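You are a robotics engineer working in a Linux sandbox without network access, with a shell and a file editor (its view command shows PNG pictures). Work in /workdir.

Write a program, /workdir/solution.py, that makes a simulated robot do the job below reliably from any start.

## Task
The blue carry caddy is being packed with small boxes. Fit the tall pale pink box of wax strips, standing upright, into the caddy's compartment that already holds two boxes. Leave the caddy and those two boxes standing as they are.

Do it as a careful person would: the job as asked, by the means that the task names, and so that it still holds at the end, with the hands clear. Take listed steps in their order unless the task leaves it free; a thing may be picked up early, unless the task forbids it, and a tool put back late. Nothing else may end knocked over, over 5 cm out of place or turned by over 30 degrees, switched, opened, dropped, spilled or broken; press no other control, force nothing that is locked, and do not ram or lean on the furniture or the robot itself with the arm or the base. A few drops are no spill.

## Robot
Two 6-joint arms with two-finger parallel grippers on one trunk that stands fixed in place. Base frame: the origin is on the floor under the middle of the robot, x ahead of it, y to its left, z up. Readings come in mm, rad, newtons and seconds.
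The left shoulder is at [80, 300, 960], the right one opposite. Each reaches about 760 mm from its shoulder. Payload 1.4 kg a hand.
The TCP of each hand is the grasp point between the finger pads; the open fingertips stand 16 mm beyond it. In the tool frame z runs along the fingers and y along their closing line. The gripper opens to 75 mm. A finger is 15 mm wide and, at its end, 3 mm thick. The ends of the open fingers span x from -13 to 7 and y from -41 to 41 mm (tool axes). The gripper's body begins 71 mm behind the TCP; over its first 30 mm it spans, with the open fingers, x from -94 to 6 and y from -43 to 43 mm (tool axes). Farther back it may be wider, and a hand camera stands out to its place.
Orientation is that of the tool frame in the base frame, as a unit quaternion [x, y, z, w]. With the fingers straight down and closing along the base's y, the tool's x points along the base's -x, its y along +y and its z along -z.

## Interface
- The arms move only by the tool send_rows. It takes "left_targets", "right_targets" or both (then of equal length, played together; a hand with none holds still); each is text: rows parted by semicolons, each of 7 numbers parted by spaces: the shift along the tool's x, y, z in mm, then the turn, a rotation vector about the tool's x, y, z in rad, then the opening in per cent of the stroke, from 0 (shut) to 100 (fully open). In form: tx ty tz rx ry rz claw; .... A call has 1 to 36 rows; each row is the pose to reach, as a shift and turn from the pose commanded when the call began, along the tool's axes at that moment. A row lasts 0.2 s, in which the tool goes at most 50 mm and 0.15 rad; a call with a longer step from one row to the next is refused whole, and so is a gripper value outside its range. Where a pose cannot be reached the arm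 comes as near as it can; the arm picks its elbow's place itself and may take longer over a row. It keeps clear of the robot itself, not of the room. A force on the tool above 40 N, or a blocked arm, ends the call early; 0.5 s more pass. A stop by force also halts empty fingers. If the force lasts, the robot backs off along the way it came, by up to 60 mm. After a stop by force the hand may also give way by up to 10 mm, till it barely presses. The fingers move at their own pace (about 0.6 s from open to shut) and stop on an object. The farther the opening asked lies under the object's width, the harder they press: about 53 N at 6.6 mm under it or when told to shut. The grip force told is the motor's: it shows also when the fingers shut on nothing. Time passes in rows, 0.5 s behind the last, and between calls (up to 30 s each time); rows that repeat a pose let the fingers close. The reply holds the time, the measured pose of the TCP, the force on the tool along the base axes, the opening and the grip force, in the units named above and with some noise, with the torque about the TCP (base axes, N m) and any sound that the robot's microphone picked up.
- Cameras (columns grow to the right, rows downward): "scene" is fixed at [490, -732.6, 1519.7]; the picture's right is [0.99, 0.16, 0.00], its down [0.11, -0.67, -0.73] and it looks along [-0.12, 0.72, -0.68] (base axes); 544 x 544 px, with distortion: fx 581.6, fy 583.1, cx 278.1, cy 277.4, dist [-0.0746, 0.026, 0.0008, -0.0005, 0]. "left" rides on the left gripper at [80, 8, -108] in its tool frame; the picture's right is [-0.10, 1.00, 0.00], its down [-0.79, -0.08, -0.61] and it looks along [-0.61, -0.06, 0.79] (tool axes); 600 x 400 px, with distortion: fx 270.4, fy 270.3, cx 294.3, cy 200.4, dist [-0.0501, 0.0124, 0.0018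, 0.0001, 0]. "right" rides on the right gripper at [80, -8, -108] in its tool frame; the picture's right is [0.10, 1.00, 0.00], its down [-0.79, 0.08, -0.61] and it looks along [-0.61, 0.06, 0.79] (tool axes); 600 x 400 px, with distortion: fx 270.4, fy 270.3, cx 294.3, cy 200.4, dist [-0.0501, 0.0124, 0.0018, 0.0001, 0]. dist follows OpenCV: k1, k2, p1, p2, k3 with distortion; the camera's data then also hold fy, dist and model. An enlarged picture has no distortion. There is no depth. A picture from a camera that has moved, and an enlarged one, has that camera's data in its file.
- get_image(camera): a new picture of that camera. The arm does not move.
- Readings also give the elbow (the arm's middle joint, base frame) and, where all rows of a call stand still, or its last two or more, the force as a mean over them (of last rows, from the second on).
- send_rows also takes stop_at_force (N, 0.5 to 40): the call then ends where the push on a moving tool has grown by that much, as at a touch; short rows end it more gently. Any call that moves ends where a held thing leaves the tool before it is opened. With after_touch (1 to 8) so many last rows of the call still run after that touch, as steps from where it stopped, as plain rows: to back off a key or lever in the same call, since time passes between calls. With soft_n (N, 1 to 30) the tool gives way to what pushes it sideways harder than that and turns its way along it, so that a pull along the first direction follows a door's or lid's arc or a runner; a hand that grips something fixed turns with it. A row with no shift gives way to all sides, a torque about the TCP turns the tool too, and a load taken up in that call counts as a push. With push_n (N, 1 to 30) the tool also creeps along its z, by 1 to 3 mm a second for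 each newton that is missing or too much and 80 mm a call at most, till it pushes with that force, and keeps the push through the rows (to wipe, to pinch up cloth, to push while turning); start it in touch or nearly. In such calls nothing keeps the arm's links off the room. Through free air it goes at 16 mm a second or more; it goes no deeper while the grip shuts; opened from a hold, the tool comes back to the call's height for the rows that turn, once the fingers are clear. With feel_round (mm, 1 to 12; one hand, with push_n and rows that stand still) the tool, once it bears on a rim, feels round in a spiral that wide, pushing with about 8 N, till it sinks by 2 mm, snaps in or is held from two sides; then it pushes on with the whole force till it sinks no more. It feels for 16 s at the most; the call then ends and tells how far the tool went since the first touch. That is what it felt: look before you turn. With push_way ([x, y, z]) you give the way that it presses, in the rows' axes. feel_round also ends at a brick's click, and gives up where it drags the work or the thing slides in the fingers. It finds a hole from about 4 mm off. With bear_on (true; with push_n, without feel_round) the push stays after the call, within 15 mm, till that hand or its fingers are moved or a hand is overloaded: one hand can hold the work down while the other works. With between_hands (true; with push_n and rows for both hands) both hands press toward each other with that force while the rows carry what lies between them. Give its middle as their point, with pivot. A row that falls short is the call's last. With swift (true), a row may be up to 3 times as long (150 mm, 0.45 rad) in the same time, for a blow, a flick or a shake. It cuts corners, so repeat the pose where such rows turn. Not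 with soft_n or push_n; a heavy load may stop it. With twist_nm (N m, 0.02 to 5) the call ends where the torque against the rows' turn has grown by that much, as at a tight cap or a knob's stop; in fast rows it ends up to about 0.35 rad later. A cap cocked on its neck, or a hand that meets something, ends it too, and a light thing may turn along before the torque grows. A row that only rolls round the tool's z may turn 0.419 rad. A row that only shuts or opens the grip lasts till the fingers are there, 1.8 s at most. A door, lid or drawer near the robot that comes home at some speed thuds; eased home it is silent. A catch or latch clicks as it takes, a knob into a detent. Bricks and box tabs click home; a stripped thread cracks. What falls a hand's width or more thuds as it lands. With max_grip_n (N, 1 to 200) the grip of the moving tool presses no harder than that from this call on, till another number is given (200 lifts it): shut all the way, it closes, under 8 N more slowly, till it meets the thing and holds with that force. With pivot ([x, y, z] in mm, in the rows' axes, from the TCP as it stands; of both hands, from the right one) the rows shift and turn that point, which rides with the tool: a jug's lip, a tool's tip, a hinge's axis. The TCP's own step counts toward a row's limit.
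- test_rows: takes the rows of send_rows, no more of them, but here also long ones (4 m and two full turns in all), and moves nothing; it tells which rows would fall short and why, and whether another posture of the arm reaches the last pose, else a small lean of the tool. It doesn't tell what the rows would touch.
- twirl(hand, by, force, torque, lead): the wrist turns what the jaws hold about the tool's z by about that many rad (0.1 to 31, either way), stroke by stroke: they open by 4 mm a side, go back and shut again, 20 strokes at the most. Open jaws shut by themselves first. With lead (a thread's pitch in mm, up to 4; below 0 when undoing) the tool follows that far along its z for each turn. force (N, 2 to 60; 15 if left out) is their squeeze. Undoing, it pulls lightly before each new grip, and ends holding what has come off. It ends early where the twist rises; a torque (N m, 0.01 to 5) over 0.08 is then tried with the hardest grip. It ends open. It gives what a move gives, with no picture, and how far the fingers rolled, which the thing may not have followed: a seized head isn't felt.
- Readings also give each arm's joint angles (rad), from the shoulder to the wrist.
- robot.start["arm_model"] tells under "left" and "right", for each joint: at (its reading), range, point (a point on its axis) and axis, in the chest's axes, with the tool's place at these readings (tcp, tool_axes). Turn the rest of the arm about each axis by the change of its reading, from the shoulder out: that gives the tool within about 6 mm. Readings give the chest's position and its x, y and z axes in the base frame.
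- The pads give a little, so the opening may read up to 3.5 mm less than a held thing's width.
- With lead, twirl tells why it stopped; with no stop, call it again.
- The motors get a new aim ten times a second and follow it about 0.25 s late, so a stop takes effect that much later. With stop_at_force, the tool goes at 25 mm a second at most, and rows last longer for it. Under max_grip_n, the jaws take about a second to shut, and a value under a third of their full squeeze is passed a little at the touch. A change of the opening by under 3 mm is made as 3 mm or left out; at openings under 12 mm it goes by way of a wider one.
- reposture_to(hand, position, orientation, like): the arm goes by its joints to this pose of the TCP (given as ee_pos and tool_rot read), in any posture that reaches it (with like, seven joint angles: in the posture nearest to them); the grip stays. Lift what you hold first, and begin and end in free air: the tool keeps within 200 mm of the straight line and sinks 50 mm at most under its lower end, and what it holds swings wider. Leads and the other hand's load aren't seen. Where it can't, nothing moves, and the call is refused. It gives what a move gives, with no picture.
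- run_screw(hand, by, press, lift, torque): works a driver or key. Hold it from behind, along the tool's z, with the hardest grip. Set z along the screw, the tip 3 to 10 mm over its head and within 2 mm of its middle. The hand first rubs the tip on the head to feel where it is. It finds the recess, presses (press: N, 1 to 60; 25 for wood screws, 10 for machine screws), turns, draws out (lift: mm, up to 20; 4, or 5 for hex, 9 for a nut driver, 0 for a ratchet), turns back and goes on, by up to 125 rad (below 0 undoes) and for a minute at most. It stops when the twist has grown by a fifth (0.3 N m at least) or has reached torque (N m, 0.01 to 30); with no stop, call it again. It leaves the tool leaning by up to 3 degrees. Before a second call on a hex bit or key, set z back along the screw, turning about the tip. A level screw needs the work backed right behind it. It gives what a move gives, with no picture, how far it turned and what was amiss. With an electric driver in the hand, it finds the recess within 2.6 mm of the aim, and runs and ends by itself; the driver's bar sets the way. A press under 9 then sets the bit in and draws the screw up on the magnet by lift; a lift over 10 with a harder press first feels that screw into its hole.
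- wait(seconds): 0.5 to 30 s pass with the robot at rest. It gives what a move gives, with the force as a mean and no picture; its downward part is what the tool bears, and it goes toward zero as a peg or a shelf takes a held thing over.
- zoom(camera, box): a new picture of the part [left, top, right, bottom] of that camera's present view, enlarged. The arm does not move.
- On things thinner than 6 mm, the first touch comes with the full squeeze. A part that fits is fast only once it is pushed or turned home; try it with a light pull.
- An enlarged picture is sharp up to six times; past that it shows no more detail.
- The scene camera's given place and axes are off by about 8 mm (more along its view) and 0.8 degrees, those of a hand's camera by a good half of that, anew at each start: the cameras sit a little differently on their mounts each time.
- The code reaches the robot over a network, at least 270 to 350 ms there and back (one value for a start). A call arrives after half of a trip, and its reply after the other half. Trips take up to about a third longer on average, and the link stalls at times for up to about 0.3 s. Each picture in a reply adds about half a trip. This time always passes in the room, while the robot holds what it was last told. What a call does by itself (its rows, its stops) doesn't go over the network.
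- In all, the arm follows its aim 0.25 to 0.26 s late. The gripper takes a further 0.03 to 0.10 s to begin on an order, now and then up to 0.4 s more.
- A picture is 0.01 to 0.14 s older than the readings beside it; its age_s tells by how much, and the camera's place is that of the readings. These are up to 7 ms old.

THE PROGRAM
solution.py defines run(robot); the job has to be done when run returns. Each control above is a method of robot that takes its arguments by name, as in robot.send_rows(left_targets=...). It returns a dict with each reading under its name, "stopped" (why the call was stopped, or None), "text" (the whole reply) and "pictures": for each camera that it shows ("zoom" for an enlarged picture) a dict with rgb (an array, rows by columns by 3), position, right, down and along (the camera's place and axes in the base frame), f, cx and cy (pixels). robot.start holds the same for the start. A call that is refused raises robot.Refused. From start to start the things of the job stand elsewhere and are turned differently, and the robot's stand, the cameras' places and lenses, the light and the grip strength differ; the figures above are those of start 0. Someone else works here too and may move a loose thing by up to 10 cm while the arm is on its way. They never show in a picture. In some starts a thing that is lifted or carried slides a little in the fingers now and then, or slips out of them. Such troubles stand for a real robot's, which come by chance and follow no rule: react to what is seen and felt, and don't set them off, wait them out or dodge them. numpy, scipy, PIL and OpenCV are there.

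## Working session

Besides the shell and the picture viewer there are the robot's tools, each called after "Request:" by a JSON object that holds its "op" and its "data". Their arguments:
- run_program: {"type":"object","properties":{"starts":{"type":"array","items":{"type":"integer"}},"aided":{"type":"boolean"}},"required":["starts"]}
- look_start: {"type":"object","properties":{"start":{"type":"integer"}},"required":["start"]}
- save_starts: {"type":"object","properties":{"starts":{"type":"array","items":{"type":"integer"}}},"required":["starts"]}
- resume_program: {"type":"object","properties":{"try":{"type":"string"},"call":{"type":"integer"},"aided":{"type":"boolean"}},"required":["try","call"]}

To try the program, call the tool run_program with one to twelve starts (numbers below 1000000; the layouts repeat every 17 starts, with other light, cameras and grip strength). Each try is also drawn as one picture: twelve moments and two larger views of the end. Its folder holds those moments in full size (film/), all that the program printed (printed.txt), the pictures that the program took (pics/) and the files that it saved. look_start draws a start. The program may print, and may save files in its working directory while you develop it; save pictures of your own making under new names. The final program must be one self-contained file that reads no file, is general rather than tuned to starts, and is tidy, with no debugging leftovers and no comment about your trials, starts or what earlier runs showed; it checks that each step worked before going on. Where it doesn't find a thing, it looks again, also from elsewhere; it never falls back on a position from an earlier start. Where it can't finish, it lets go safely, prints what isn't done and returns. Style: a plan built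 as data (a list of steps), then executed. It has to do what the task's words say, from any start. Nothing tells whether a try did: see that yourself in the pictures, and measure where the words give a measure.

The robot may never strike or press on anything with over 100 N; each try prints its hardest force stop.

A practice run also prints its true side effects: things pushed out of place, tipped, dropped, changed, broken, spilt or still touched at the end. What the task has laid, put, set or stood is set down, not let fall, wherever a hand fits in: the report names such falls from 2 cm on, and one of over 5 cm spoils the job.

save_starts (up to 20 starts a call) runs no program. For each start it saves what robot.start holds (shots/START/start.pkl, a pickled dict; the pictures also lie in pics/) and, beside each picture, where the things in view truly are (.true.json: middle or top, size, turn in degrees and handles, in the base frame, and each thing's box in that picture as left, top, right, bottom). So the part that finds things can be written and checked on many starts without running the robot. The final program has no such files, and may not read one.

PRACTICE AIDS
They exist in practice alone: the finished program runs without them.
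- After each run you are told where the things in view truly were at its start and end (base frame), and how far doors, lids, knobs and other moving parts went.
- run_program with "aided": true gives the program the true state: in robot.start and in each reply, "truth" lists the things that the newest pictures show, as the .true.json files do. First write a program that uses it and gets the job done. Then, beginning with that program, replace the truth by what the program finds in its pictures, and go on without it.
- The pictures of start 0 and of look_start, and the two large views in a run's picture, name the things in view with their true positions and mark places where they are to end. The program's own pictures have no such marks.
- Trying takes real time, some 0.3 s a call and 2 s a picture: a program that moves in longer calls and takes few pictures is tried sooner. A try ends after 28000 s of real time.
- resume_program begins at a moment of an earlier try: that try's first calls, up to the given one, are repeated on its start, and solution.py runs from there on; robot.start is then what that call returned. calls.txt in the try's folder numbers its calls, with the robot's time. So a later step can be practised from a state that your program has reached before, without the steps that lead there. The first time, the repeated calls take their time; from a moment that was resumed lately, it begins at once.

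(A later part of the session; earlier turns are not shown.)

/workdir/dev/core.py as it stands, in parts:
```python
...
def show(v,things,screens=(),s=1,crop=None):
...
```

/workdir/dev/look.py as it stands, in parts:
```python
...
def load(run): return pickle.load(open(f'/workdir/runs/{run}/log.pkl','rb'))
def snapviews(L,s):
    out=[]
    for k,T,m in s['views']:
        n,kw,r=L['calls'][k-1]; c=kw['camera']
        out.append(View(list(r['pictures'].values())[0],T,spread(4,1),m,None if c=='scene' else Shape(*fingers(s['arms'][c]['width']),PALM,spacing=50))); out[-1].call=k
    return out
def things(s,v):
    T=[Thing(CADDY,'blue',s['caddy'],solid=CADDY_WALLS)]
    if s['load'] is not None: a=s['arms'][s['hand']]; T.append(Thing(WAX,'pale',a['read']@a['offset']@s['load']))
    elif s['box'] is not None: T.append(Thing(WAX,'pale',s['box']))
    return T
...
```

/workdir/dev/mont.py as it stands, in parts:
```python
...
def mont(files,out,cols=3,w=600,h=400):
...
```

```bash
cd /workdir; cat src/b_vision.py
```

```text
# ---------------------------------------------------------------- fitting shapes to pictures

def spread(shift, turn):
    """Standard deviations of a pose: along, and (in degrees) about, the three axes."""
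    return np.r_[np.broadcast_to(shift, 3), np.broadcast_to(turn, 3) * DEG].astype(float)


class Estimate:
    """A pose that a fit may move away from where it was expected, by about its spread."""

    def __init__(self, frame, spread):
        self.pose = frame
        self.expect(spread)

    def expect(self, spread):
        self.expected, self.spread = self.pose.copy(), np.maximum(spread, 1e-6)


class Thing(Estimate):
    """A shape at a pose.  Its look is "blue", "dark", "pale" or "any"; its solid is what hides others."""

    def __init__(self, shape, look, frame, spread=np.zeros(6), solid=None):
        super().__init__(frame, spread)
        self.shape, self.look, self.solid = shape, look, solid or shape


def sample(image, places):
    places = places.astype(np.float32)
    return cv2.remap(image, places[..., 0], places[..., 1], cv2.INTER_LINEAR, borderMode=cv2.BORDER_REPLICATE)


class View(Estimate):
    """An undistorted picture.  Its pose is that of what carries the camera, on its mount."""

    def __init__(self, picture, frame, spread, mount=np.eye(4), hand=None):
        super().__init__(frame, spread)
        self.mount, self.hand, self.focal = mount, hand, picture["f"]
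        self.centre = np.array([picture["cx"], picture["cy"]])
        lens = np.array([[self.focal, 0, picture["cx"]], [0, picture.get("fy", self.focal), picture["cy"]], [0, 0, 1]])
        pinhole = lens.copy()
        pinhole[1, 1] = self.focal
        self.size = np.array(picture["rgb"].shape[1::-1])
        grid = cv2.initUndistortRectifyMap(lens, np.array(picture.get("dist", np.zeros(5)), float), None,
                                           pinhole, tuple(self.size), cv2.CV_32FC2)[0]
        self.rgb = cv2.GaussianBlur(sample(picture["rgb"].astype(np.float32), grid), (0, 0), 0.7)
        red, green, blue = np.log(cv2.GaussianBlur(self.rgb, (0, 0), 0.8) + 15).transpose(2, 0, 1)
        self.light = self.rgb.mean(2) / np.percentile(self.rgb, 85)
        grey = (self.light > 0.5) & (blue - red < 0.2)
        self.redness = red - green - np.median((red - green)[grey])
        self.blue = np.clip((blue - red - np.median((blue - red)[grey]) - 0.15) / 0.3, 0, 1)
        self.blue *= blue - green > 0.12
        self.channels = np.dstack([np.sqrt(self.light + 0.1), 1.5 * np.clip(self.redness, -0.15, 0.15)])

    @property
    def camera(self):
        return self.pose @ self.mount

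    def project(self, points):
        """Pixels and depths of points given in the world."""
        local = carry(inverse(self.camera), points)
        depth = np.maximum(local[..., 2], 1.0)
        return local[..., :2] / depth[..., None] * self.focal + self.centre, depth

    def holds(self, pixels, border=3):
        return ((pixels > border) & (pixels < self.size - 1 - border)).all(-1)

    def paint(self, shape, frame, shrink=1):
        """The mask of the picture that a shape covers."""
        mask = np.zeros(self.size[::-1] // shrink, np.uint8)
        for part in shape.parts:
            pixels = np.clip(self.project(carry(frame, part))[0] / shrink, -5000, 5000)
            cv2.fillConvexPoly(mask, cv2.convexHull(pixels.round().astype(np.int32)), 1)
        return mask

    def hidden(self, points, things):
        """Which points lie behind these things or behind the camera's own hand."""
        screens = [(thing.solid, thing.pose, 1.0) for thing in things]
        screens += [(self.hand, self.pose, 3.0)] if self.hand else []
        result = np.zeros(len(points), bool)
        for shape, frame, margin in screens:
            local = carry(inverse(frame), np.vstack([self.camera[:3, 3], points]))
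            result |= (shape.pierced(local[0], local[1:], margin) < 1).any(0)
        return result

    def edges(self, thing, others, reach):
        """Look across each visible edge of a thing, up to reach pixels to both sides.

        Returns the edge points, how their pixels move across the edge when they are shifted, the
        offset of the best edge in the picture, and its strength from 0 to 1."""
        eye = carry(inverse(thing.pose), self.camera[:3, 3])[0]
        points, normals, outer = thing.shape.outline(eye, thing.look in ("pale", "any"))
        points, normals = carry(thing.pose, points), normals @ thing.pose[:3, :3].T
        pixels, depth = self.project(points)
        keep = self.holds(pixels) & (depth > 30) & ~self.hidden(points, others)
        points, normals, outer, pixels, depth = (a[keep] for a in (points, normals, outer, pixels, depth))
        if not len(points):
            return points, normals, depth, depth
        across = normals @ self.camera[:3, :2]
        scale = np.linalg.norm(across, axis=1, keepdims=True)
        across /= scale
        offsets = np.arange(-reach - 2, reach + 2.1, 0.5)
        line = pixels[:, None] + offsets[:, None] * across[:, None]
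        along = across[:, None, ::-1] * (1, -1)
        profile = sum(sample(self.channels, line + k * along) for k in (-1.5, 0, 1.5)) / 3
        slope = np.linalg.norm(profile[:, 2:] - profile[:, :-2], axis=2)
        before, slope, after = slope[:, 2:-4], slope[:, 3:-3], slope[:, 4:-2]
        strength = slope ** 2 / (slope ** 2 + 0.012 ** 2) * (slope >= before) * (slope > after)
        strength *= self.holds(line[:, 4:-4], 2)
        blue, light = sample(self.blue, line), sample(self.light, line)
        if thing.look == "blue":
            strength *= np.clip(1.5 * (blue[:, :-8] - blue[:, 8:]), 0, 1)
        elif thing.look == "dark":
            strength *= np.clip(2 * ((light + blue / 2)[:, 8:] / (light[:, :-8] + 0.05) - 1.2), 0, 1) * (light[:, :-8] < 0.5)
        elif thing.look == "pale":
            strength *= 1 - outer[:, None] * blue[:, :-8]
        offsets = offsets[4:-4]
        best = np.arange(len(points)), np.argmax(strength / (1 + (offsets / reach) ** 2), 1)
        vertex = (after - before)[best] / (4 * np.abs(2 * slope - before - after)[best] + 1e-9)
        gradient = normals / scale * (self.focal / depth)[:, None]
        return points, gradient, offsets[best[1]] + np.clip(vertex, -0.25, 0.25), strength[best]

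    def support(self, thing, others=()):
        """The share of a thing's visible edges that the picture shows, and their number of points."""
        _, _, offset, strength = self.edges(thing, others, 2)
        return (strength * (np.abs(offset) < 1.5)).sum() / max(len(offset), 1), len(offset)


def fit(views, things, reaches, screens=()):
    """Move the things and the views till the things' edges lie on those of the pictures."""
    unknowns = list(views) + list(things)
    firmness = np.concatenate([unknown.spread for unknown in unknowns]) ** -2.0
    for reach in reaches:
        blocks = []
        for (i, view), (j, thing) in itertools.product(enumerate(views), enumerate(things, len(views))):
            others = [other for other in (*things, *screens) if other is not thing]
            points, gradient, offset, strength = view.edges(thing, others, reach)
            rows = np.zeros((len(points), len(unknowns), 6))
            for index, sign in ((i, -1), (j, 1)):
                lever = points - unknowns[index].pose[:3, 3]
                rows[:, index] = sign * np.c_[gradient, np.cross(lever, gradient)]
            blocks.append((rows.reshape(-1, len(firmness)), offset, strength))
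        rows, offset, strength = map(np.concatenate, zip(*blocks))
        drift = np.concatenate([difference(unknown.expected, unknown.pose) for unknown in unknowns])
        step = np.zeros(len(firmness))
        for tolerance in reach * np.array([1, 0.7, 0.5, 0.35]):
            weight = strength / (1 + ((offset - rows @ step) / tolerance) ** 2) ** 2 / (1 + tolerance ** 2)
            step = np.linalg.solve(rows.T * weight @ rows + np.diag(firmness),
                                   rows.T * weight @ offset - firmness * drift)
        for unknown, change in zip(unknowns, step.reshape(-1, 6)):
            unknown.pose = nudged(unknown.pose, change)


COARSE, FINE = (40, 30, 20, 14, 10, 7, 5, 3, 2, 2), (6, 5, 4, 3, 2, 2)


def caddy_overlap(view, frame, free):
    """How well a caddy at this pose covers the blue of a picture, where that is free to be seen."""
    blue = view.blue[2::4, 2::4][:free.shape[0], :free.shape[1]] * free
    mask = view.paint(CADDY, frame, 4) * free
    shared = (blue * mask).sum()
    return shared / (blue.sum() + 0.6 * (mask.sum() - shared) + 50)


def unscreened(view):
    """A coarse mask of the picture without its own hand."""
    free = np.ones(view.size[::-1] // 4, np.uint8)
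    return free - view.paint(view.hand, view.pose, 4) if view.hand else free


def search_caddy(views, start):
    """The rough pose of the caddy on the worktop near (x, y, yaw), its y axis pointing away from the robot."""
    frees = [unscreened(view) for view in views]
    best = np.array(start, float)
    for step, counts in ((70, (4, 6, 0)), (30, (2, 2, 1)), (12, (1, 1, 1))):
        tries = best + corners(*[range(-count, count + 1) for count in counts]) * (1, 1, 0.45 * DEG) * step
        scores = [sum(caddy_overlap(view, frame, free) for view, free in zip(views, frees))
                  for frame in upright(tries[:, 0], tries[:, 1], WORKTOP, tries[:, 2])]
        best = tries[np.argmax(scores)]
    return upright(best[0], best[1], WORKTOP, best[2] % np.pi - np.pi)


def best_fit(views, candidates, reaches, merit, known=(), screens=()):
    """Fit each candidate in turn.  Returns the best with its merit, and leaves all else as fitted to it."""
    shared, results = [*views, *known], []
    before = [item.pose for item in shared]
    for candidate in candidates:
        for item, frame in zip(shared, before):
            item.pose = frame
        fit(views, [candidate, *known], reaches, screens)
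        results.append((merit(candidate), candidate, [item.pose for item in shared]))
    score, best, after = max(results, key=lambda result: result[0])
    for item, frame in zip(shared, after):
        item.pose = frame
    return best, score


class BoxScore:
    """Tells for many poses at once how well a pale pink box there would explain a picture."""

    CORNERS = corners((-1, 1), (-1, 1), (-1, 1))
    EDGES = np.array([(a, a | bit) for bit in (1, 2, 4) for a in range(8) if not a & bit])
    FACES = np.vstack([np.eye(3), -np.eye(3)])
    BORDERS = (CORNERS[EDGES].mean(1) @ FACES.T == 1).astype(np.float32)
    PINK = np.array([(0, 0, 1), (0.6, 0, 1), (-0.6, 0, 1), (0, 0, -1), (0.6, 0, -1), (-0.6, 0, -1)]
                    + [(x, 0, z) for x in (1, -1) for z in (-0.6, 0, 0.6)])
    TURNS = 12

    def __init__(self, view, slack=3):
        self.view, maps = view, []
        free = cv2.resize(unscreened(view).astype(np.float32), tuple(view.size)) > 0.9
        free[[0, -1]] = free[:, [0, -1]] = False
        slopes = [cv2.Sobel(view.channels, cv2.CV_32F, *order) / 8 for order in ((1, 0), (0, 1))]
        disc = cv2.getStructuringElement(cv2.MORPH_ELLIPSE, (2 * slack - 1,) * 2)
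        y, x = np.mgrid[-7:8, -7:8]
        for angle in np.arange(self.TURNS) * np.pi / self.TURNS:
            c, s = np.cos(angle), np.sin(angle)
            streak = np.exp(-(x * c + y * s) ** 2 / 24 - (y * c - x * s) ** 2 / 0.6)
            across, along = ((cv2.filter2D(slopes[1] * a - slopes[0] * b, -1, streak / streak.sum()) ** 2).sum(2)
                             for a, b in ((c, s), (s, -c)))
            edge = (across / (across + 6 * along + 0.008 ** 2)).astype(np.float32)
            edge = cv2.GaussianBlur(cv2.dilate(edge, disc), (0, 0), slack / 2)
            maps.append((edge - 0.25 - 0.6 * cv2.GaussianBlur(edge, (0, 0), 4 + 2 * slack)) * free)
        self.edge = np.array(maps)
        pink = np.clip(view.redness / 0.05, -1, 1) * (view.redness < 0.3)
        self.pink = np.where(view.light > 0.25, pink - 0.3, -1) * free

    def __call__(self, frames):
        return np.concatenate([self.score(frames[k:k + 4000]) for k in range(0, len(frames), 4000)])

    def score(self, frames):
        view, half = self.view, WAX_SIZE / 2

        def cells(pixels):
            column, row = np.moveaxis(np.clip(pixels + 0.5, 0, view.size - 1).astype(int), -1, 0)
            return row, column

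        eye = np.einsum("ki,kij->kj", view.camera[:3, 3] - frames[:, :3, 3], frames[:, :3, :3])
        facing = eye @ self.FACES.T - np.tile(half, 2)
        shown = np.choose(((facing > 0) @ self.BORDERS.T).astype(int), (0, 1, 0.5))
        ends = view.project(carry(frames, self.CORNERS * half))[0][:, self.EDGES].astype(np.float32)
        run = ends[:, :, 1] - ends[:, :, 0]
        turn = np.round(np.arctan2(run[..., 1], run[..., 0]) / np.pi * self.TURNS).astype(int) % self.TURNS
        edges = sum(self.edge[(turn, *cells(ends[:, :, 0] + t * run))] for t in np.linspace(0.1, 0.9, 7)) / 7
        weight = shown * np.sqrt(np.linalg.norm(run, axis=2))
        open_to_view = np.clip(facing / np.linalg.norm(eye, axis=1, keepdims=True) * 4, 0, 1)
        spots = open_to_view @ (self.PINK @ self.FACES.T == 1).T
        pink = self.pink[cells(view.project(carry(frames, self.PINK * half))[0])]
        return (edges * weight).sum(1) / weight.sum(1) + 0.25 * (pink * spots).sum(1) / (spots.sum(1) + 1)


def distinct(frames, scores, count, apart):
    """The best-scoring poses of a box that differ from each other."""
    marks = carry(frames, BoxScore.CORNERS * WAX_SIZE / 2)
    marks = np.concatenate([marks.min(1), marks.max(1)], 1)
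    chosen, scores = [], scores.copy()
    for _ in range(count):
        best = np.argmax(scores)
        chosen.append(frames[best])
        scores[np.abs(marks - marks[best]).max(1) < apart] = -np.inf
    return chosen



def search_load(view, frame, screens):
    """The held box in the hand's frame, however it has slid and swung in the fingers since it had this pose.

    The screens are in the hand's frame too."""
    view = copy.copy(view)
    view.pose = np.eye(4)
    view.expect(np.zeros(6))
    pink = (np.clip(view.redness / 0.06, 0, 1) - 0.5) * cv2.resize(unscreened(view), tuple(view.size))

    def merit(box):
        change = np.linalg.norm(difference(frame, box.pose) / spread(1, 1))
        return view.support(box, screens)[0] + (view.paint(WAX, box.pose) * pink).sum() / 5000 - 0.003 * change

    candidates = [Thing(WAX, "pale", pose(turn=(0, swing * DEG, 0)) @ frame @ pose((0, 0, -slide)),
                        spread((6, 1, 6), (0.5, 5, 0.5)))
                  for slide, swing in corners(range(0, 49, 12), range(-28, 29, 14))]
    return best_fit([view], candidates, (14, 10, 7, 5, 3, 2), merit, screens=screens)[0]
```

```bash
cd /workdir; cat dev/wrap.py dev/build.sh dev/look.py dev/notes.py dev/slips.py dev/summ.py; ls; ls runs 2>/dev/null | tail -15
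```

```text
import pickle, time, traceback
LOG = dict(calls=[], snaps=[], notes=[])
np.set_printoptions(suppress=True, linewidth=220, precision=2)
def _fmt(a):
    if isinstance(a, np.ndarray) and a.shape == (6,): return str(np.r_[a[:3], a[3:] / DEG].round(1))
    if isinstance(a, (list, tuple)): return '(' + ' '.join(map(_fmt, a)) + ')'
    if isinstance(a, (float, np.floating)): return '%.2f' % a
    return str(a)
def note(*a): LOG['notes'].append((len(LOG['calls']), ' '.join(map(_fmt, a))))
SEEN = [0]
_init = View.__init__
def _view(self, *a, **k): _init(self, *a, **k); self.call = len(LOG['calls'])
View.__init__ = _view
def snap(job, name):
    p = lambda t: None if t is None else t.pose.copy()
    LOG['snaps'].append(dict(call=len(LOG['calls']), name=name, caddy=p(job.caddy), box=p(job.box), load=p(job.load), slot=job.slot, goal=getattr(job, 'goal', None),
        hand=job.transfer and job.transfer.arm.hand, arms={a.hand: dict(read=a.read, offset=a.offset, mount=a.mount, width=a.width) for a in job.arms},
        views=[(v.call, v.pose.copy(), v.mount) for v in getattr(job, 'shown', []) + job.views if v.call > SEEN[0]], grip=job.transfer and job.transfer.grip))
    SEEN[0] = len(LOG['calls'])
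    note('-- ' + name, 'cpu %.1f' % time.process_time())
class Recorder:
    def __init__(self, robot): self.robot, self.start, self.Refused = robot, robot.start, robot.Refused; LOG['start'] = dict(robot.start)
    def __getattr__(self, name):
        def call(**kw):
            r = getattr(self.robot, name)(**kw); LOG['calls'].append((name, kw, dict(r))); return r
        return call
_run = run
def run(robot):
    try: _run(Recorder(robot))
    except Exception: print(traceback.format_exc()[-900:])
    finally: pickle.dump(LOG, open('log.pkl', 'wb'))
#!/bin/bash
cd /workdir
if [ "$1" = final ]; then cat src/[a-y]_*.py | grep -v '#DEV' > solution.py; else cat src/[a-y]_*.py dev/wrap.py > solution.py; fi
python -c "import ast;ast.parse(open('solution.py').read())"; wc -l solution.py
from core import *
def load(run): return pickle.load(open(f'/workdir/runs/{run}/log.pkl','rb'))
def snapviews(L,s):
    out=[]
    for k,T,m in s['views']:
        n,kw,r=L['calls'][k-1]; c=kw['camera']
        out.append(View(list(r['pictures'].values())[0],T,spread(4,1),m,None if c=='scene' else Shape(*fingers(s['arms'][c]['width']),PALM,spacing=50))); out[-1].call=k
    return out
def things(s,v):
    T=[Thing(CADDY,'blue',s['caddy'],solid=CADDY_WALLS)]
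    if s['load'] is not None: a=s['arms'][s['hand']]; T.append(Thing(WAX,'pale',a['read']@a['offset']@s['load']))
    elif s['box'] is not None: T.append(Thing(WAX,'pale',s['box']))
    return T
if __name__=='__main__':
    L=load(sys.argv[1]); ims=[]; last=-1; sel=[int(a) for a in sys.argv[2:]]
    for s in L['snaps']:
        if s['caddy'] is not None:
            last=s['call']
            for v in snapviews(L,s):
                if sel and not sel[0]<=v.call<=sel[1]: continue
                im=show(v,things(s,v),s=1.5); im=np.ascontiguousarray(im[::-1,::-1][:,100:800]) if v.hand else im
                cv2.putText(im,'%d %s'%(v.call,s['name']),(3,24),0,.8,(0,255,255),2); ims.append(im)
    mont(ims,'/workdir/pics/m.png',4 if len(ims)>6 else 3,*((470,400) if len(ims)>6 else (620,530)))
import pickle,sys,numpy as np
L=pickle.load(open(f'/workdir/runs/{sys.argv[1]}/log.pkl','rb')); calls='-c' in sys.argv; k=0
for c,t in L['notes']:
    while calls and k<c:
        n,kw,r=L['calls'][k]; k+=1
        if n=='send_rows':
            h='left' if 'left_targets' in kw else 'right'
            print('     ',k,h[0],kw[h+'_targets'].count(';')+1,'t',r['clock'],r[h+'_ee_pos'],'F',r[h+'_wrist_force'],'w',r[h+'_gripper_width'],r[h+'_grasp_force'],r['stopped'] or '')
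    print(c,t)
# true box position relative to the read TCP while the grip is shut
import pickle,sys,glob,numpy as np
from scipy.spatial.transform import Rotation as R
for d in sorted(glob.glob(f'/workdir/runs/{sys.argv[1]}*'),key=lambda s:int(s.split('start')[1])):
    L=pickle.load(open(d+'/log.pkl','rb')); out=[]; last=None
    for k,(n,kw,r) in enumerate(L['calls']):
        if n!='send_rows': continue
        h='left' if 'left_targets' in kw else 'right'
        t=[t for t in r.get('truth') or [] if t['name']=='wax strips box']
        if not t or not (r[h+'_grasp_force']>5): last=None; continue
        t=t[0]; M=R.from_quat(r[h+'_tool_rot']).as_matrix(); p=M.T@(np.array(t['centre'])-r[h+'_ee_pos'])
        if last is None or np.abs(p-last).max()>3.5: out.append('%s%d:(%.0f,%.0f)t%d z%d'%('| ' if last is None else '',k+1,p[0],p[2],t['tilt'],t['centre'][2])); last=p
    print(d.split('/')[-1],' '.join(out))
import pickle,sys,glob,numpy as np,re
for d in sorted(glob.glob(f'/workdir/runs/{sys.argv[1]}_*'),key=lambda s:int(s.split('start')[1])):
    L=pickle.load(open(d+'/log.pkl','rb')); N=[t for c,t in L['notes']]
    f=lambda k,i=0:' '.join((re.findall(r'-?\d+\.\d+',t[len(k):])+['-'])[i] for t in N if t.startswith(k))
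    tr=[]
    for k,(n,kw,r) in enumerate(L['calls']):
        for t in r.get('truth') or []:
            if t['name'] in('wax strips box','carry caddy'):
                v=(t['name'][0],)+tuple(int(x) for x in t['centre'])+(int(t['yaw']),)
                old=[o for _,o in tr if o[0]==v[0]]
                if not old or max(abs(a-b) for a,b in zip(old[-1][1:],v[1:]))>3: tr.append((k+1,v))
    print(d.split('/')[-1],'plan',f('plan'),'box',f('box'),'sight',f('sight box'),'slot',f('slot'),'insp',f('inspect'),'stops',[(k+1,r['stopped']) for k,(n,kw,r) in enumerate(L['calls']) if r.get('stopped')])
    if '-t' in sys.argv: print('    ',' '.join('%d:%s'%(k,','.join(map(str,v))) for k,v in tr))
dev
pics
runs
shots
solution.py
src
start0
010_start43
010_start44
010_start45
011_start34
011_start44
011_start46
011_start47
011_start48
011_start49
011_start50
011_start51
011_start52
011_start53
011_start54
011_start56
```

```bash
cd /workdir; python dev/notes.py 011_start34 | head -60; python dev/notes.py 011_start46 | head -40
```

```text
4 -- raise the hands cpu 0.6
9 caddy 0.89
9 box 0.79 (0.38 0.37 0.05)
9 -- find the caddy and the box cpu 6.2
13 slot 117.20 -59.00 (110.00 -108.00) (0.86 219)
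13 -- find the gap between the packed boxes cpu 7.4
13 plan 0.97 True right 55.00 39.00
13 -- choose a hand and a grasp cpu 8.1
13 -- make room cpu 8.1
14 -- open the hand cpu 8.1
15 -- go before the box cpu 8.1
16 sight box 0.24 (0.69 147) (0.88 268) [ 8.   2.5  0.   0.  -0.   1.5] [ 6.7  0.1  7.7 -1.8 -5.1  2.2]
16 -- sight the box cpu 9.0
17 -- let go cpu 9.0
18 -- withdraw cpu 9.0
24 caddy 0.89
24 box 0.77 (0.40 0.37 0.01)
24 -- find the caddy and the box cpu 14.0
24 -- find the gap between the packed boxes cpu 14.0
24 plan 0.98 True right 55.00 39.00
24 -- choose a hand and a grasp cpu 14.7
25 -- make room cpu 14.7
26 -- open the hand cpu 14.7
27 -- go before the box cpu 14.7
28 sight box 0.19 (0.68 144) (0.87 261) [ 7.5  2.3  0.   0.  -0.   1.4] [ 6.4 -0.3  8.4 -1.8 -5.3  2.1]
28 -- sight the box cpu 15.5
29 -- let go cpu 15.5
30 -- withdraw cpu 15.5
36 caddy 0.90
36 box 0.78 (0.39 0.37 0.02)
36 -- find the caddy and the box cpu 20.7
36 -- find the gap between the packed boxes cpu 20.7
36 plan 0.97 True right 55.00 39.00
36 -- choose a hand and a grasp cpu 21.3
37 -- make room cpu 21.4
38 -- open the hand cpu 21.4
39 -- go before the box cpu 21.4
40 sight box 0.19 (0.64 141) (0.88 264) [ 6.7  2.4  0.   0.  -0.   1.1] [ 6.1 -1.1  8.8 -1.8 -5.3  2. ]
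40 -- sight the box cpu 22.1
41 -- let go cpu 22.1
42 -- withdraw cpu 22.1
48 caddy 0.90
48 box 0.81 (0.39 0.36 0.05)
48 -- find the caddy and the box cpu 27.2
48 -- find the gap between the packed boxes cpu 27.2
48 plan 0.97 True right 55.00 39.00
48 -- choose a hand and a grasp cpu 27.9
49 -- make room cpu 27.9
50 -- open the hand cpu 27.9
51 -- go before the box cpu 27.9
52 sight box 0.20 (0.89 134) (0.90 253) [ 5.1  0.7 -0.   0.  -0.  -2.3] [ 5.6 -1.4  8.8 -1.7 -5.3  1.9]
52 -- sight the box cpu 28.6
53 -- come closer cpu 28.6
54 sight box 0.36 (0.99 69) (0.92 248) [-4.2 -0.2 -0.   0.  -0.   0.2] [-3.9  0.7 -0.9  0.1 -0.1  0.4]
54 -- sight the box from close by cpu 29.4
56 -- straddle the box cpu 29.4
57 sight box 0.39 (0.98 77) (0.94 151) [ 2.  -0.2  0.  -0.   0.  -0.1] [-0.7 -0.3 -2.  -0.1  0.2 -0.2]
57 -- sight the box between the fingers cpu 30.1
58 -- centre on the box cpu 30.1
59 -- grip the box cpu 30.1
4 -- raise the hands cpu 0.7
9 caddy 0.80
9 box 1.16 (0.32 0.41 0.43)
9 -- find the caddy and the box cpu 6.0
13 slot 138.29 -59.00 (110.00 -110.00) (0.90 243)
13 -- find the gap between the packed boxes cpu 7.1
13 plan 0.53 True left 60.00 35.00
13 -- choose a hand and a grasp cpu 7.6
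15 -- make room cpu 7.6
16 -- open the hand cpu 7.6
17 -- go before the box cpu 7.6
18 sight box 0.27 (0.93 107) (0.81 408) [-5.9  9.1  0.   0.  -0.   0.9] [ 0.5 -0.9 -5.5 -1.6 -0.4 -0.3]
18 -- sight the box cpu 8.4
19 -- come closer cpu 8.4
20 sight box 0.31 (0.66 71) (0.76 344) [-0.  -0.3 -0.   0.  -0.  -0.1] [ 0.6  1.4 -0.8  0.6  0.   0.2]
20 -- sight the box from close by cpu 9.2
21 -- let go cpu 9.2
23 -- withdraw cpu 9.2
29 caddy 0.80
29 box 1.17 (0.35 0.39 0.43)
29 -- find the caddy and the box cpu 14.3
29 -- find the gap between the packed boxes cpu 14.3
29 plan 0.52 True left 65.00 31.00
29 -- choose a hand and a grasp cpu 14.8
30 -- make room cpu 14.8
31 -- open the hand cpu 14.8
32 -- go before the box cpu 14.8
33 sight box 0.23 (0.96 97) (0.83 389) [-5.4  8.4 -0.   0.  -0.   0.4] [-0.9  0.6  0.3 -1.5  0.3 -0.3]
33 -- sight the box cpu 15.6
34 -- come closer cpu 15.6
35 sight box 0.27 (0.72 129) (0.82 350) [ 2.6 -4.7  0.   0.   0.   1.2] [-0.4  1.8  1.1  0.4  0.6  0.3]
35 -- sight the box from close by cpu 16.3
36 -- straddle the box cpu 16.3
37 sight box 0.39 (0.77 156) (0.67 257) [ 1.7 -2.2  0.   0.  -0.   0.5] [-1.3  1.6 -1.2  0.5  0.2 -0.1]
37 -- sight the box between the fingers cpu 17.1
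38 -- centre on the box cpu 17.1
39 -- grip the box cpu 17.1
40 load (0.86 51) [ 0.7  0.5 -4.3 -0.   2.2  0.2] [ 4.39 -0.43 31.22] 2.02
40 caddy (0.69 266) [ 0.7 -0.3 -0.  -0.  -0.  -0.4] [-0.2  0.1  0.9  0.4  0.3  0.2]
40 -- check the grip cpu 17.5
```

```bash
cd /workdir/dev; python - <<'E'
from look import *
ims=[]
for run,calls in (('011_start34',(16,52)),('011_start46',(20,35,37))):
    L=load(run)
    for s in L['snaps']:
        if s['caddy'] is None: continue
        for v in snapviews(L,s):
            if v.call in calls and 'sight' in s['name']:
                im=show(v,things(s,v),s=1.5); im=np.ascontiguousarray(im[::-1,::-1][:,100:800])
                cv2.putText(im,'%s %d %s'%(run,v.call,s['name']),(3,24),0,.8,(0,255,255),2); ims.append(im)
mont(ims,'/workdir/pics/m.png',3,620,530)
E
```

```text
(no output)
```

View /workdir/pics/m.png

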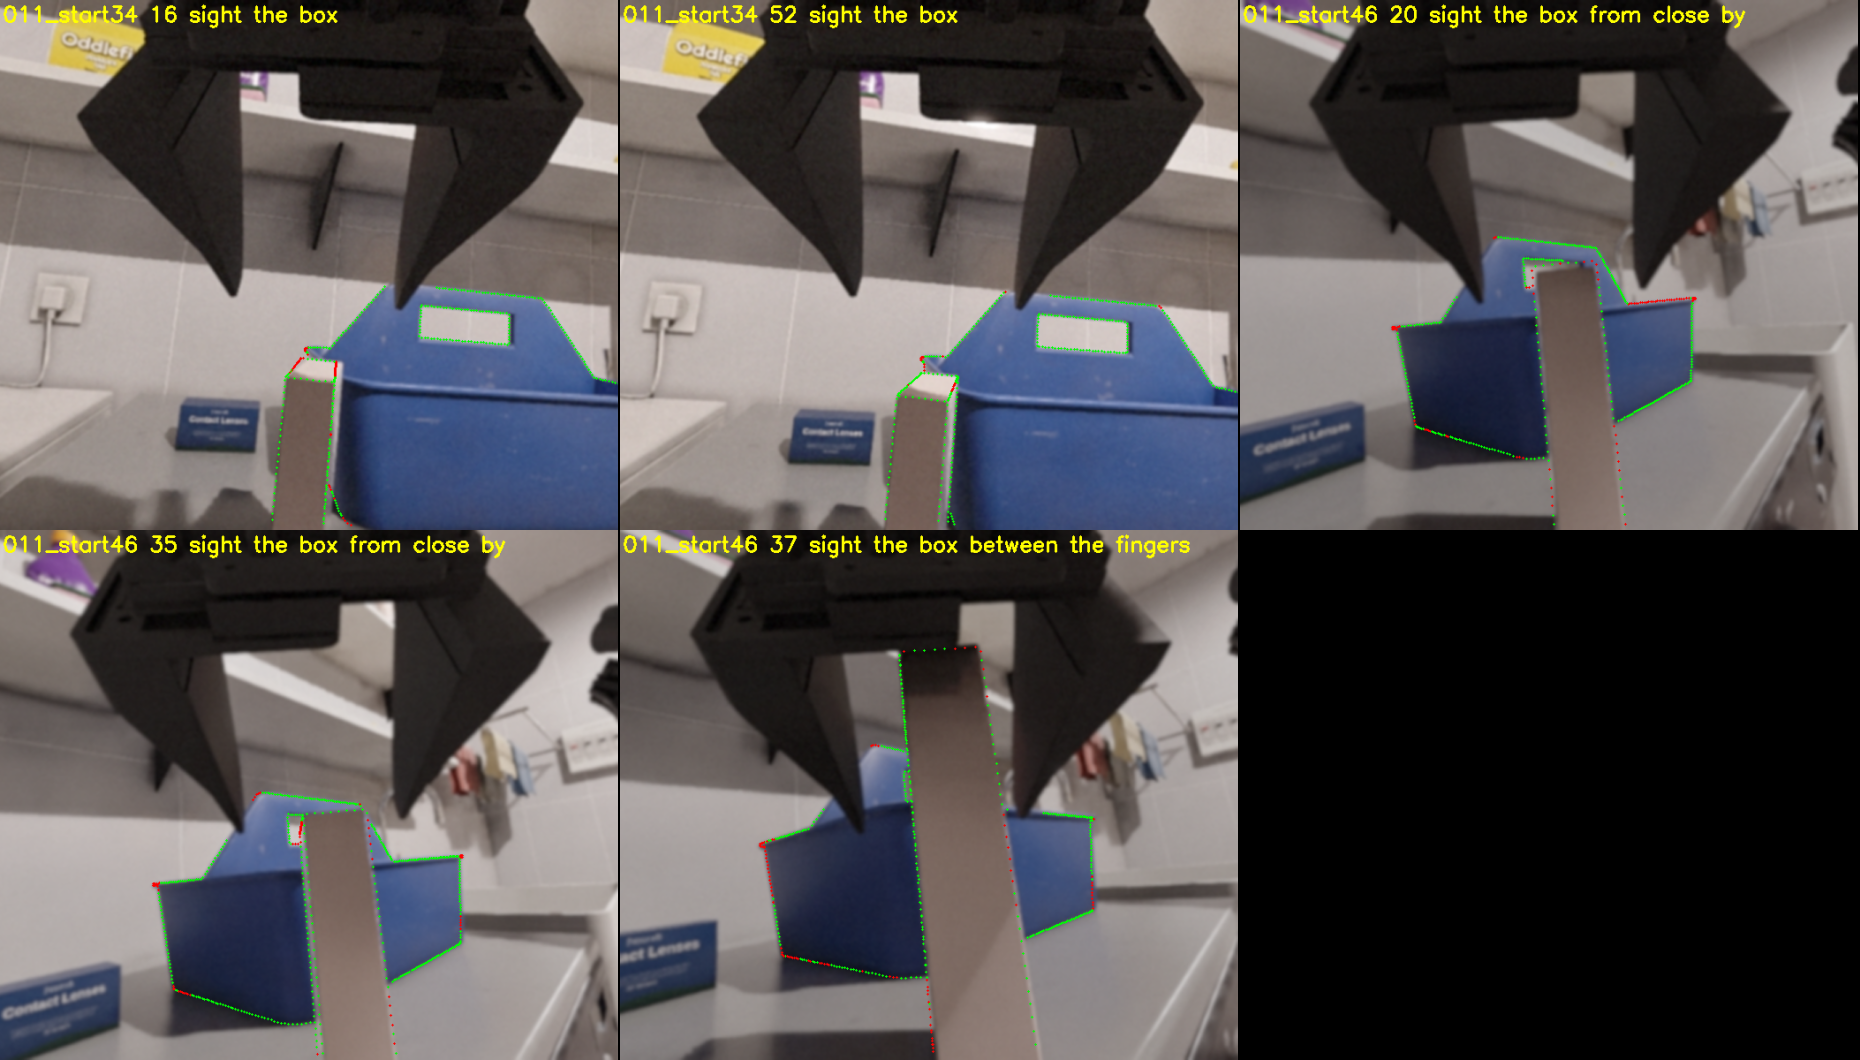

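```bash
cd /workdir; python - <<'E'
import pickle,glob,re,numpy as np
for d in sorted(glob.glob('runs/011_*')):
    L=pickle.load(open(d+'/log.pkl','rb')); out=[]
    for c,t in L['notes']:
        if t.startswith('plan'): out.append('\n   '+t+' :')
        if t.startswith('load'):
            m=re.findall(r'\[([^\]]*)\]',t); p=np.array(m[1].split(),float); out.append('%d:(%.0f,%.0f)%.1f'%(c,p[0],p[2],float(t.split()[-1])))
    print(d[5:],' '.join(out))
E
python dev/slips.py 011
```

```text
011_start34 
   plan 0.97 True right 55.00 39.00 : 
   plan 0.98 True right 55.00 39.00 : 
   plan 0.97 True right 55.00 39.00 : 
   plan 0.97 True right 55.00 39.00 : 60:(-2,27)-4.6 62:(-3,28)-3.2 64:(-3,29)-0.1 67:(-4,29)1.2 70:(-3,28)-1.5
011_start44 
   plan 0.69 False left 60.00 42.00 : 24:(-12,24)-3.8 26:(-11,24)-4.8 28:(-12,24)-4.6 
   plan 0.97 True left 55.00 39.00 : 50:(-5,26)-3.4 52:(-10,26)3.6 54:(-7,26)-0.1 56:(-7,26)-0.4 58:(-5,29)-8.2
011_start46 
   plan 0.53 True left 60.00 35.00 : 
   plan 0.52 True left 65.00 31.00 : 40:(4,31)2.0 42:(4,35)-4.3 44:(5,35)-4.2 46:(5,40)-8.1 52:(6,42)-9.8
011_start47 
   plan 0.62 True right 65.00 31.00 : 24:(5,38)-1.0 26:(6,38)-1.4 28:(7,40)-0.2 30:(7,40)-0.4 32:(7,40)0.9
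011_start48 
   plan 0.97 True left 55.00 39.00 : 24:(0,29)-3.0 26:(0,29)-1.1 28:(-3,29)0.7 30:(-3,28)0.8 33:(-2,29)0.2
011_start49 
   plan 0.97 True right 55.00 39.00 : 22:(-3,31)-0.2 24:(-3,30)-0.9 26:(-2,31)-0.9 29:(-2,31)0.2 31:(-1,30)-1.6
011_start50 
   plan 0.85 True left 55.00 39.00 : 25:(-4,30)1.6 27:(2,63)-11.2 28:(2,63)-11.1 30:(1,63)-10.9 32:(2,63)-10.8 
   plan 0.85 True left 55.00 39.00 : 55:(-3,29)1.1 
   plan 0.85 True left 55.00 39.00 : 75:(-1,27)-1.9 77:(2,53)-3.3 79:(3,52)-4.7 81:(3,52)-5.6 83:(3,52)-5.9 85:(3,53)-4.6 
   plan 0.85 True left 55.00 39.00 : 108:(-1,29)-1.9 110:(-1,34)-9.3 112:(-1,37)-5.2 114:(-1,37)-4.8 115:(-1,37)-4.8 117:(-1,38)-3.0
011_start51 
   plan 0.97 True right 55.00 39.00 : 24:(-3,30)-0.3 26:(-3,30)-1.4 28:(-3,31)1.0 30:(-6,30)4.1 33:(-3,31)0.7
011_start52 
   plan 0.83 True right 50.00 42.00 : 22:(-3,24)-0.6 24:(-3,24)0.0 26:(-1,30)-2.2 28:(-1,31)-0.5 30:(-0,37)-3.3
011_start53 
   plan 0.99 True right 45.00 43.00 : 22:(-8,27)1.0 24:(-7,26)-0.6 26:(-5,27)-0.2 28:(-4,27)0.7 30:(-5,27)-0.5
011_start54 
   plan 0.81 False left 30.00 44.00 : 24:(-16,21)1.1 26:(-15,20)0.7 28:(-15,20)0.6 
   plan 0.80 True right 60.00 35.00 : 51:(-1,32)-2.6 53:(-0,32)-2.2 55:(-0,33)0.4 58:(-0,33)0.7 61:(0,33)-0.4
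011_start56 
   plan 0.82 False left 50.00 36.00 : 24:(-17,26)-0.4 27:(-19,26)1.1 29:(-19,26)1.7 
   plan 0.26 True right 70.00 22.00 : 53:(-8,44)-0.3 55:(-7,44)-1.3 57:(-7,44)-0.1 60:(-7,44)-0.5 62:(-7,44)1.4
011_start34 | 59:(15,18)t1 z918 63:(23,18)t8 z1061
011_start44 | 23:(15,24)t0 z918 | 49:(21,20)t0 z918 53:(21,23)t6 z1074
011_start46 | 39:(41,8)t0 z918 41:(45,12)t5 z1050 43:(48,16)t3 z1080 45:(58,19)t1 z1053 51:(54,21)t2 z981 53:(54,21)t1 z933
011_start47 | 23:(35,3)t0 z917 27:(33,2)t3 z1067
011_start48 | 23:(28,15)t0 z917 27:(28,22)t4 z1074 34:(28,23)t2 z949
011_start49 | 21:(33,22)t0 z918 25:(33,22)t1 z1065
011_start50 | 24:(28,14)t0 z918 26:(52,36)t12 z1032 | 54:(28,13)t0 z918 | 74:(26,14)t0 z918 76:(48,27)t1 z1042 78:(52,31)t2 z1064 84:(48,26)t4 z1063 86:(50,31)t1 z935 | 107:(27,15)t0 z917 109:(34,20)t1 z1059 111:(38,24)t6 z1063 116:(33,20)t5 z1063
011_start51 | 23:(18,19)t0 z918 27:(28,19)t6 z1061
011_start52 | 21:(27,19)t0 z918 25:(27,22)t2 z1065 29:(31,27)t1 z974
011_start53 | 21:(23,28)t1 z918 25:(21,29)t1 z1071
011_start54 | 23:(-0,24)t0 z918 29:(-4,24)t3 z937 | 50:(37,16)t0 z918 54:(35,16)t3 z1066
011_start56 | 23:(15,29)t0 z918 | 52:(36,14)t0 z917 63:(34,13)t1 z936
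```

```bash
cd /workdir; python dev/notes.py 011_start48 -c | sed -n '20,70p'
```

```text
16 -- open the hand cpu 8.2
      17 l 6 t 40.5 [339.8, 298.9, 1039.0] F [-0.3, 0.7, 1.4] w 64.0 0.2 
17 -- go before the box cpu 8.2
18 sight box 0.37 (0.96 115) (0.83 443) [ 1.9  1.  -0.  -0.   0.   0.1] [-0.5 -2.   1.9 -1.3 -0.3 -0.1]
18 -- sight the box cpu 9.0
      19 l 6 t 43.9 [382.4, 278.5, 988.5] F [0.2, 1.9, 2.1] w 64.0 0.0 
19 -- come closer cpu 9.0
20 sight box 0.36 (0.89 73) (0.78 317) [ 1.1 -1.9 -0.  -0.   0.  -0.1] [-0.1  1.1 -1.   0.4  0.1  0.2]
20 -- sight the box from close by cpu 9.7
      21 l 7 t 47.4 [417.4, 256.1, 949.2] F [1.7, 0.7, 2.4] w 64.0 0.0 
21 -- straddle the box cpu 9.7
22 sight box 0.40 (0.94 82) (0.63 180) [-1.3  0.9  0.  -0.  -0.   0. ] [-0.4  1.7 -0.8  0.2 -0.3  0.1]
22 -- sight the box between the fingers cpu 10.5
22 -- centre on the box cpu 10.5
      23 l 2 t 52.6 [418.3, 255.2, 948.6] F [-0.5, 0.9, 1.0] w 24.4 12.9 
23 -- grip the box cpu 10.5
24 load (0.89 62) [ 2.  -0.2  0.3  0.2 -2.9 -0.3] [ 0.19  0.04 28.62] -3.01
24 caddy (0.73 263) [-0.6  1.9  0.   0.  -0.   0.1] [ 0.1 -0.5 -1.1 -0.2  0.6 -0. ]
24 -- check the grip cpu 10.9
      25 l 12 t 56.9 [418.5, 252.0, 1096.8] F [-1.1, 0.0, -1.5] w 24.4 12.4 
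25 -- lift the box cpu 10.9
26 load (0.84 59) [ 1.1  0.1 -0.3 -0.1  2.   0.1] [ 0.11  0.05 29.33] -1.05
26 caddy (0.97 229) [ 0.9 -1.   0.  -0.   0.  -0.1] [-0.8  0.8  0.7  0.  -0.2 -0.1]
26 -- keep hold of the box cpu 11.3
      27 l 18 t 62.4 [354.6, -65.3, 1108.8] F [-1.5, 5.5, -3.8] w 24.4 11.9 
27 -- carry it before the caddy cpu 11.3
28 load (0.96 59) [-1.6 -0.2  1.1 -0.1  1.7  0.2] [-2.56  0.34 28.57] 0.65
28 caddy (0.77 155) [-2.  -2.5  0.  -0.  -0.   0.3] [ 2.7  3.4 -4.2  4.2 -0.3 -0.6]
28 -- sight the caddy cpu 11.8
      29 l 5 t 65.3 [408.8, -69.2, 1111.1] F [-3.8, 5.1, -4.7] w 24.4 12.1 
29 -- carry it over the gap cpu 11.8
30 load (0.93 59) [-0.3 -0.   0.2 -0.   0.2  0.1] [-2.95  0.39 28.41] 0.81
30 caddy (0.83 148) [ 0.9  2.   0.  -0.   0.  -0.4] [-0.4 -0.9 -0.2 -0.4  0.   0.6]
30 -- sight the gap cpu 12.1
30 -- centre it over the gap cpu 12.1
      31 l 10 t 69.2 [414.2, -72.8, 1018.1] F [1.8, -5.0, 0.9] w 24.4 12.2 
      32 l 2 t 70.6 [411.1, -69.7, 1023.1] F [2.1, -3.6, 1.1] w 24.4 12.3 
32 -- lower it halfway cpu 12.2
33 load (0.98 52) [ 0.5  0.1 -0.4  0.  -0.6 -0. ] [-2.04  0.27 28.66] 0.18
33 caddy (0.86 117) [-2.5 -3.   0.   0.  -0.   0.5] [ 1.3  1.6  0.5  0.3  0.6 -0.8]
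33 -- sight it in the gap cpu 12.5
      34 l 7 t 73.8 [406.6, -72.3, 985.1] F [-0.2, 0.4, 1.2] w 24.4 13.0 
      35 l 3 t 75.3 [406.9, -72.3, 968.4] F [-1.1, 4.9, -1.9] w 24.4 12.7 
35 -- lower the box cpu 12.5
      36 l 6 t 77.4 [408.5, -74.7, 957.1] F [1.3, -2.8, 3.0] w 24.4 12.3 
      37 l 6 t 79.6 [410.2, -75.0, 956.3] F [1.0, -1.1, 3.8] w 24.4 12.3 
37 down [ 3.3 -1.4 -2.9 -0.4 -1.1  0.5]
37 -- set it down cpu 12.5
      38 l 2 t 81.6 [410.8, -74.4, 956.9] F [0.4, -0.5, 0.2] w 64.4 0.1 
38 -- let go cpu 12.5
      39 l 10 t 84.7 [324.6, -78.3, 1022.4] F [0.8, 1.1, -2.0] w 64.4 0.0 
```

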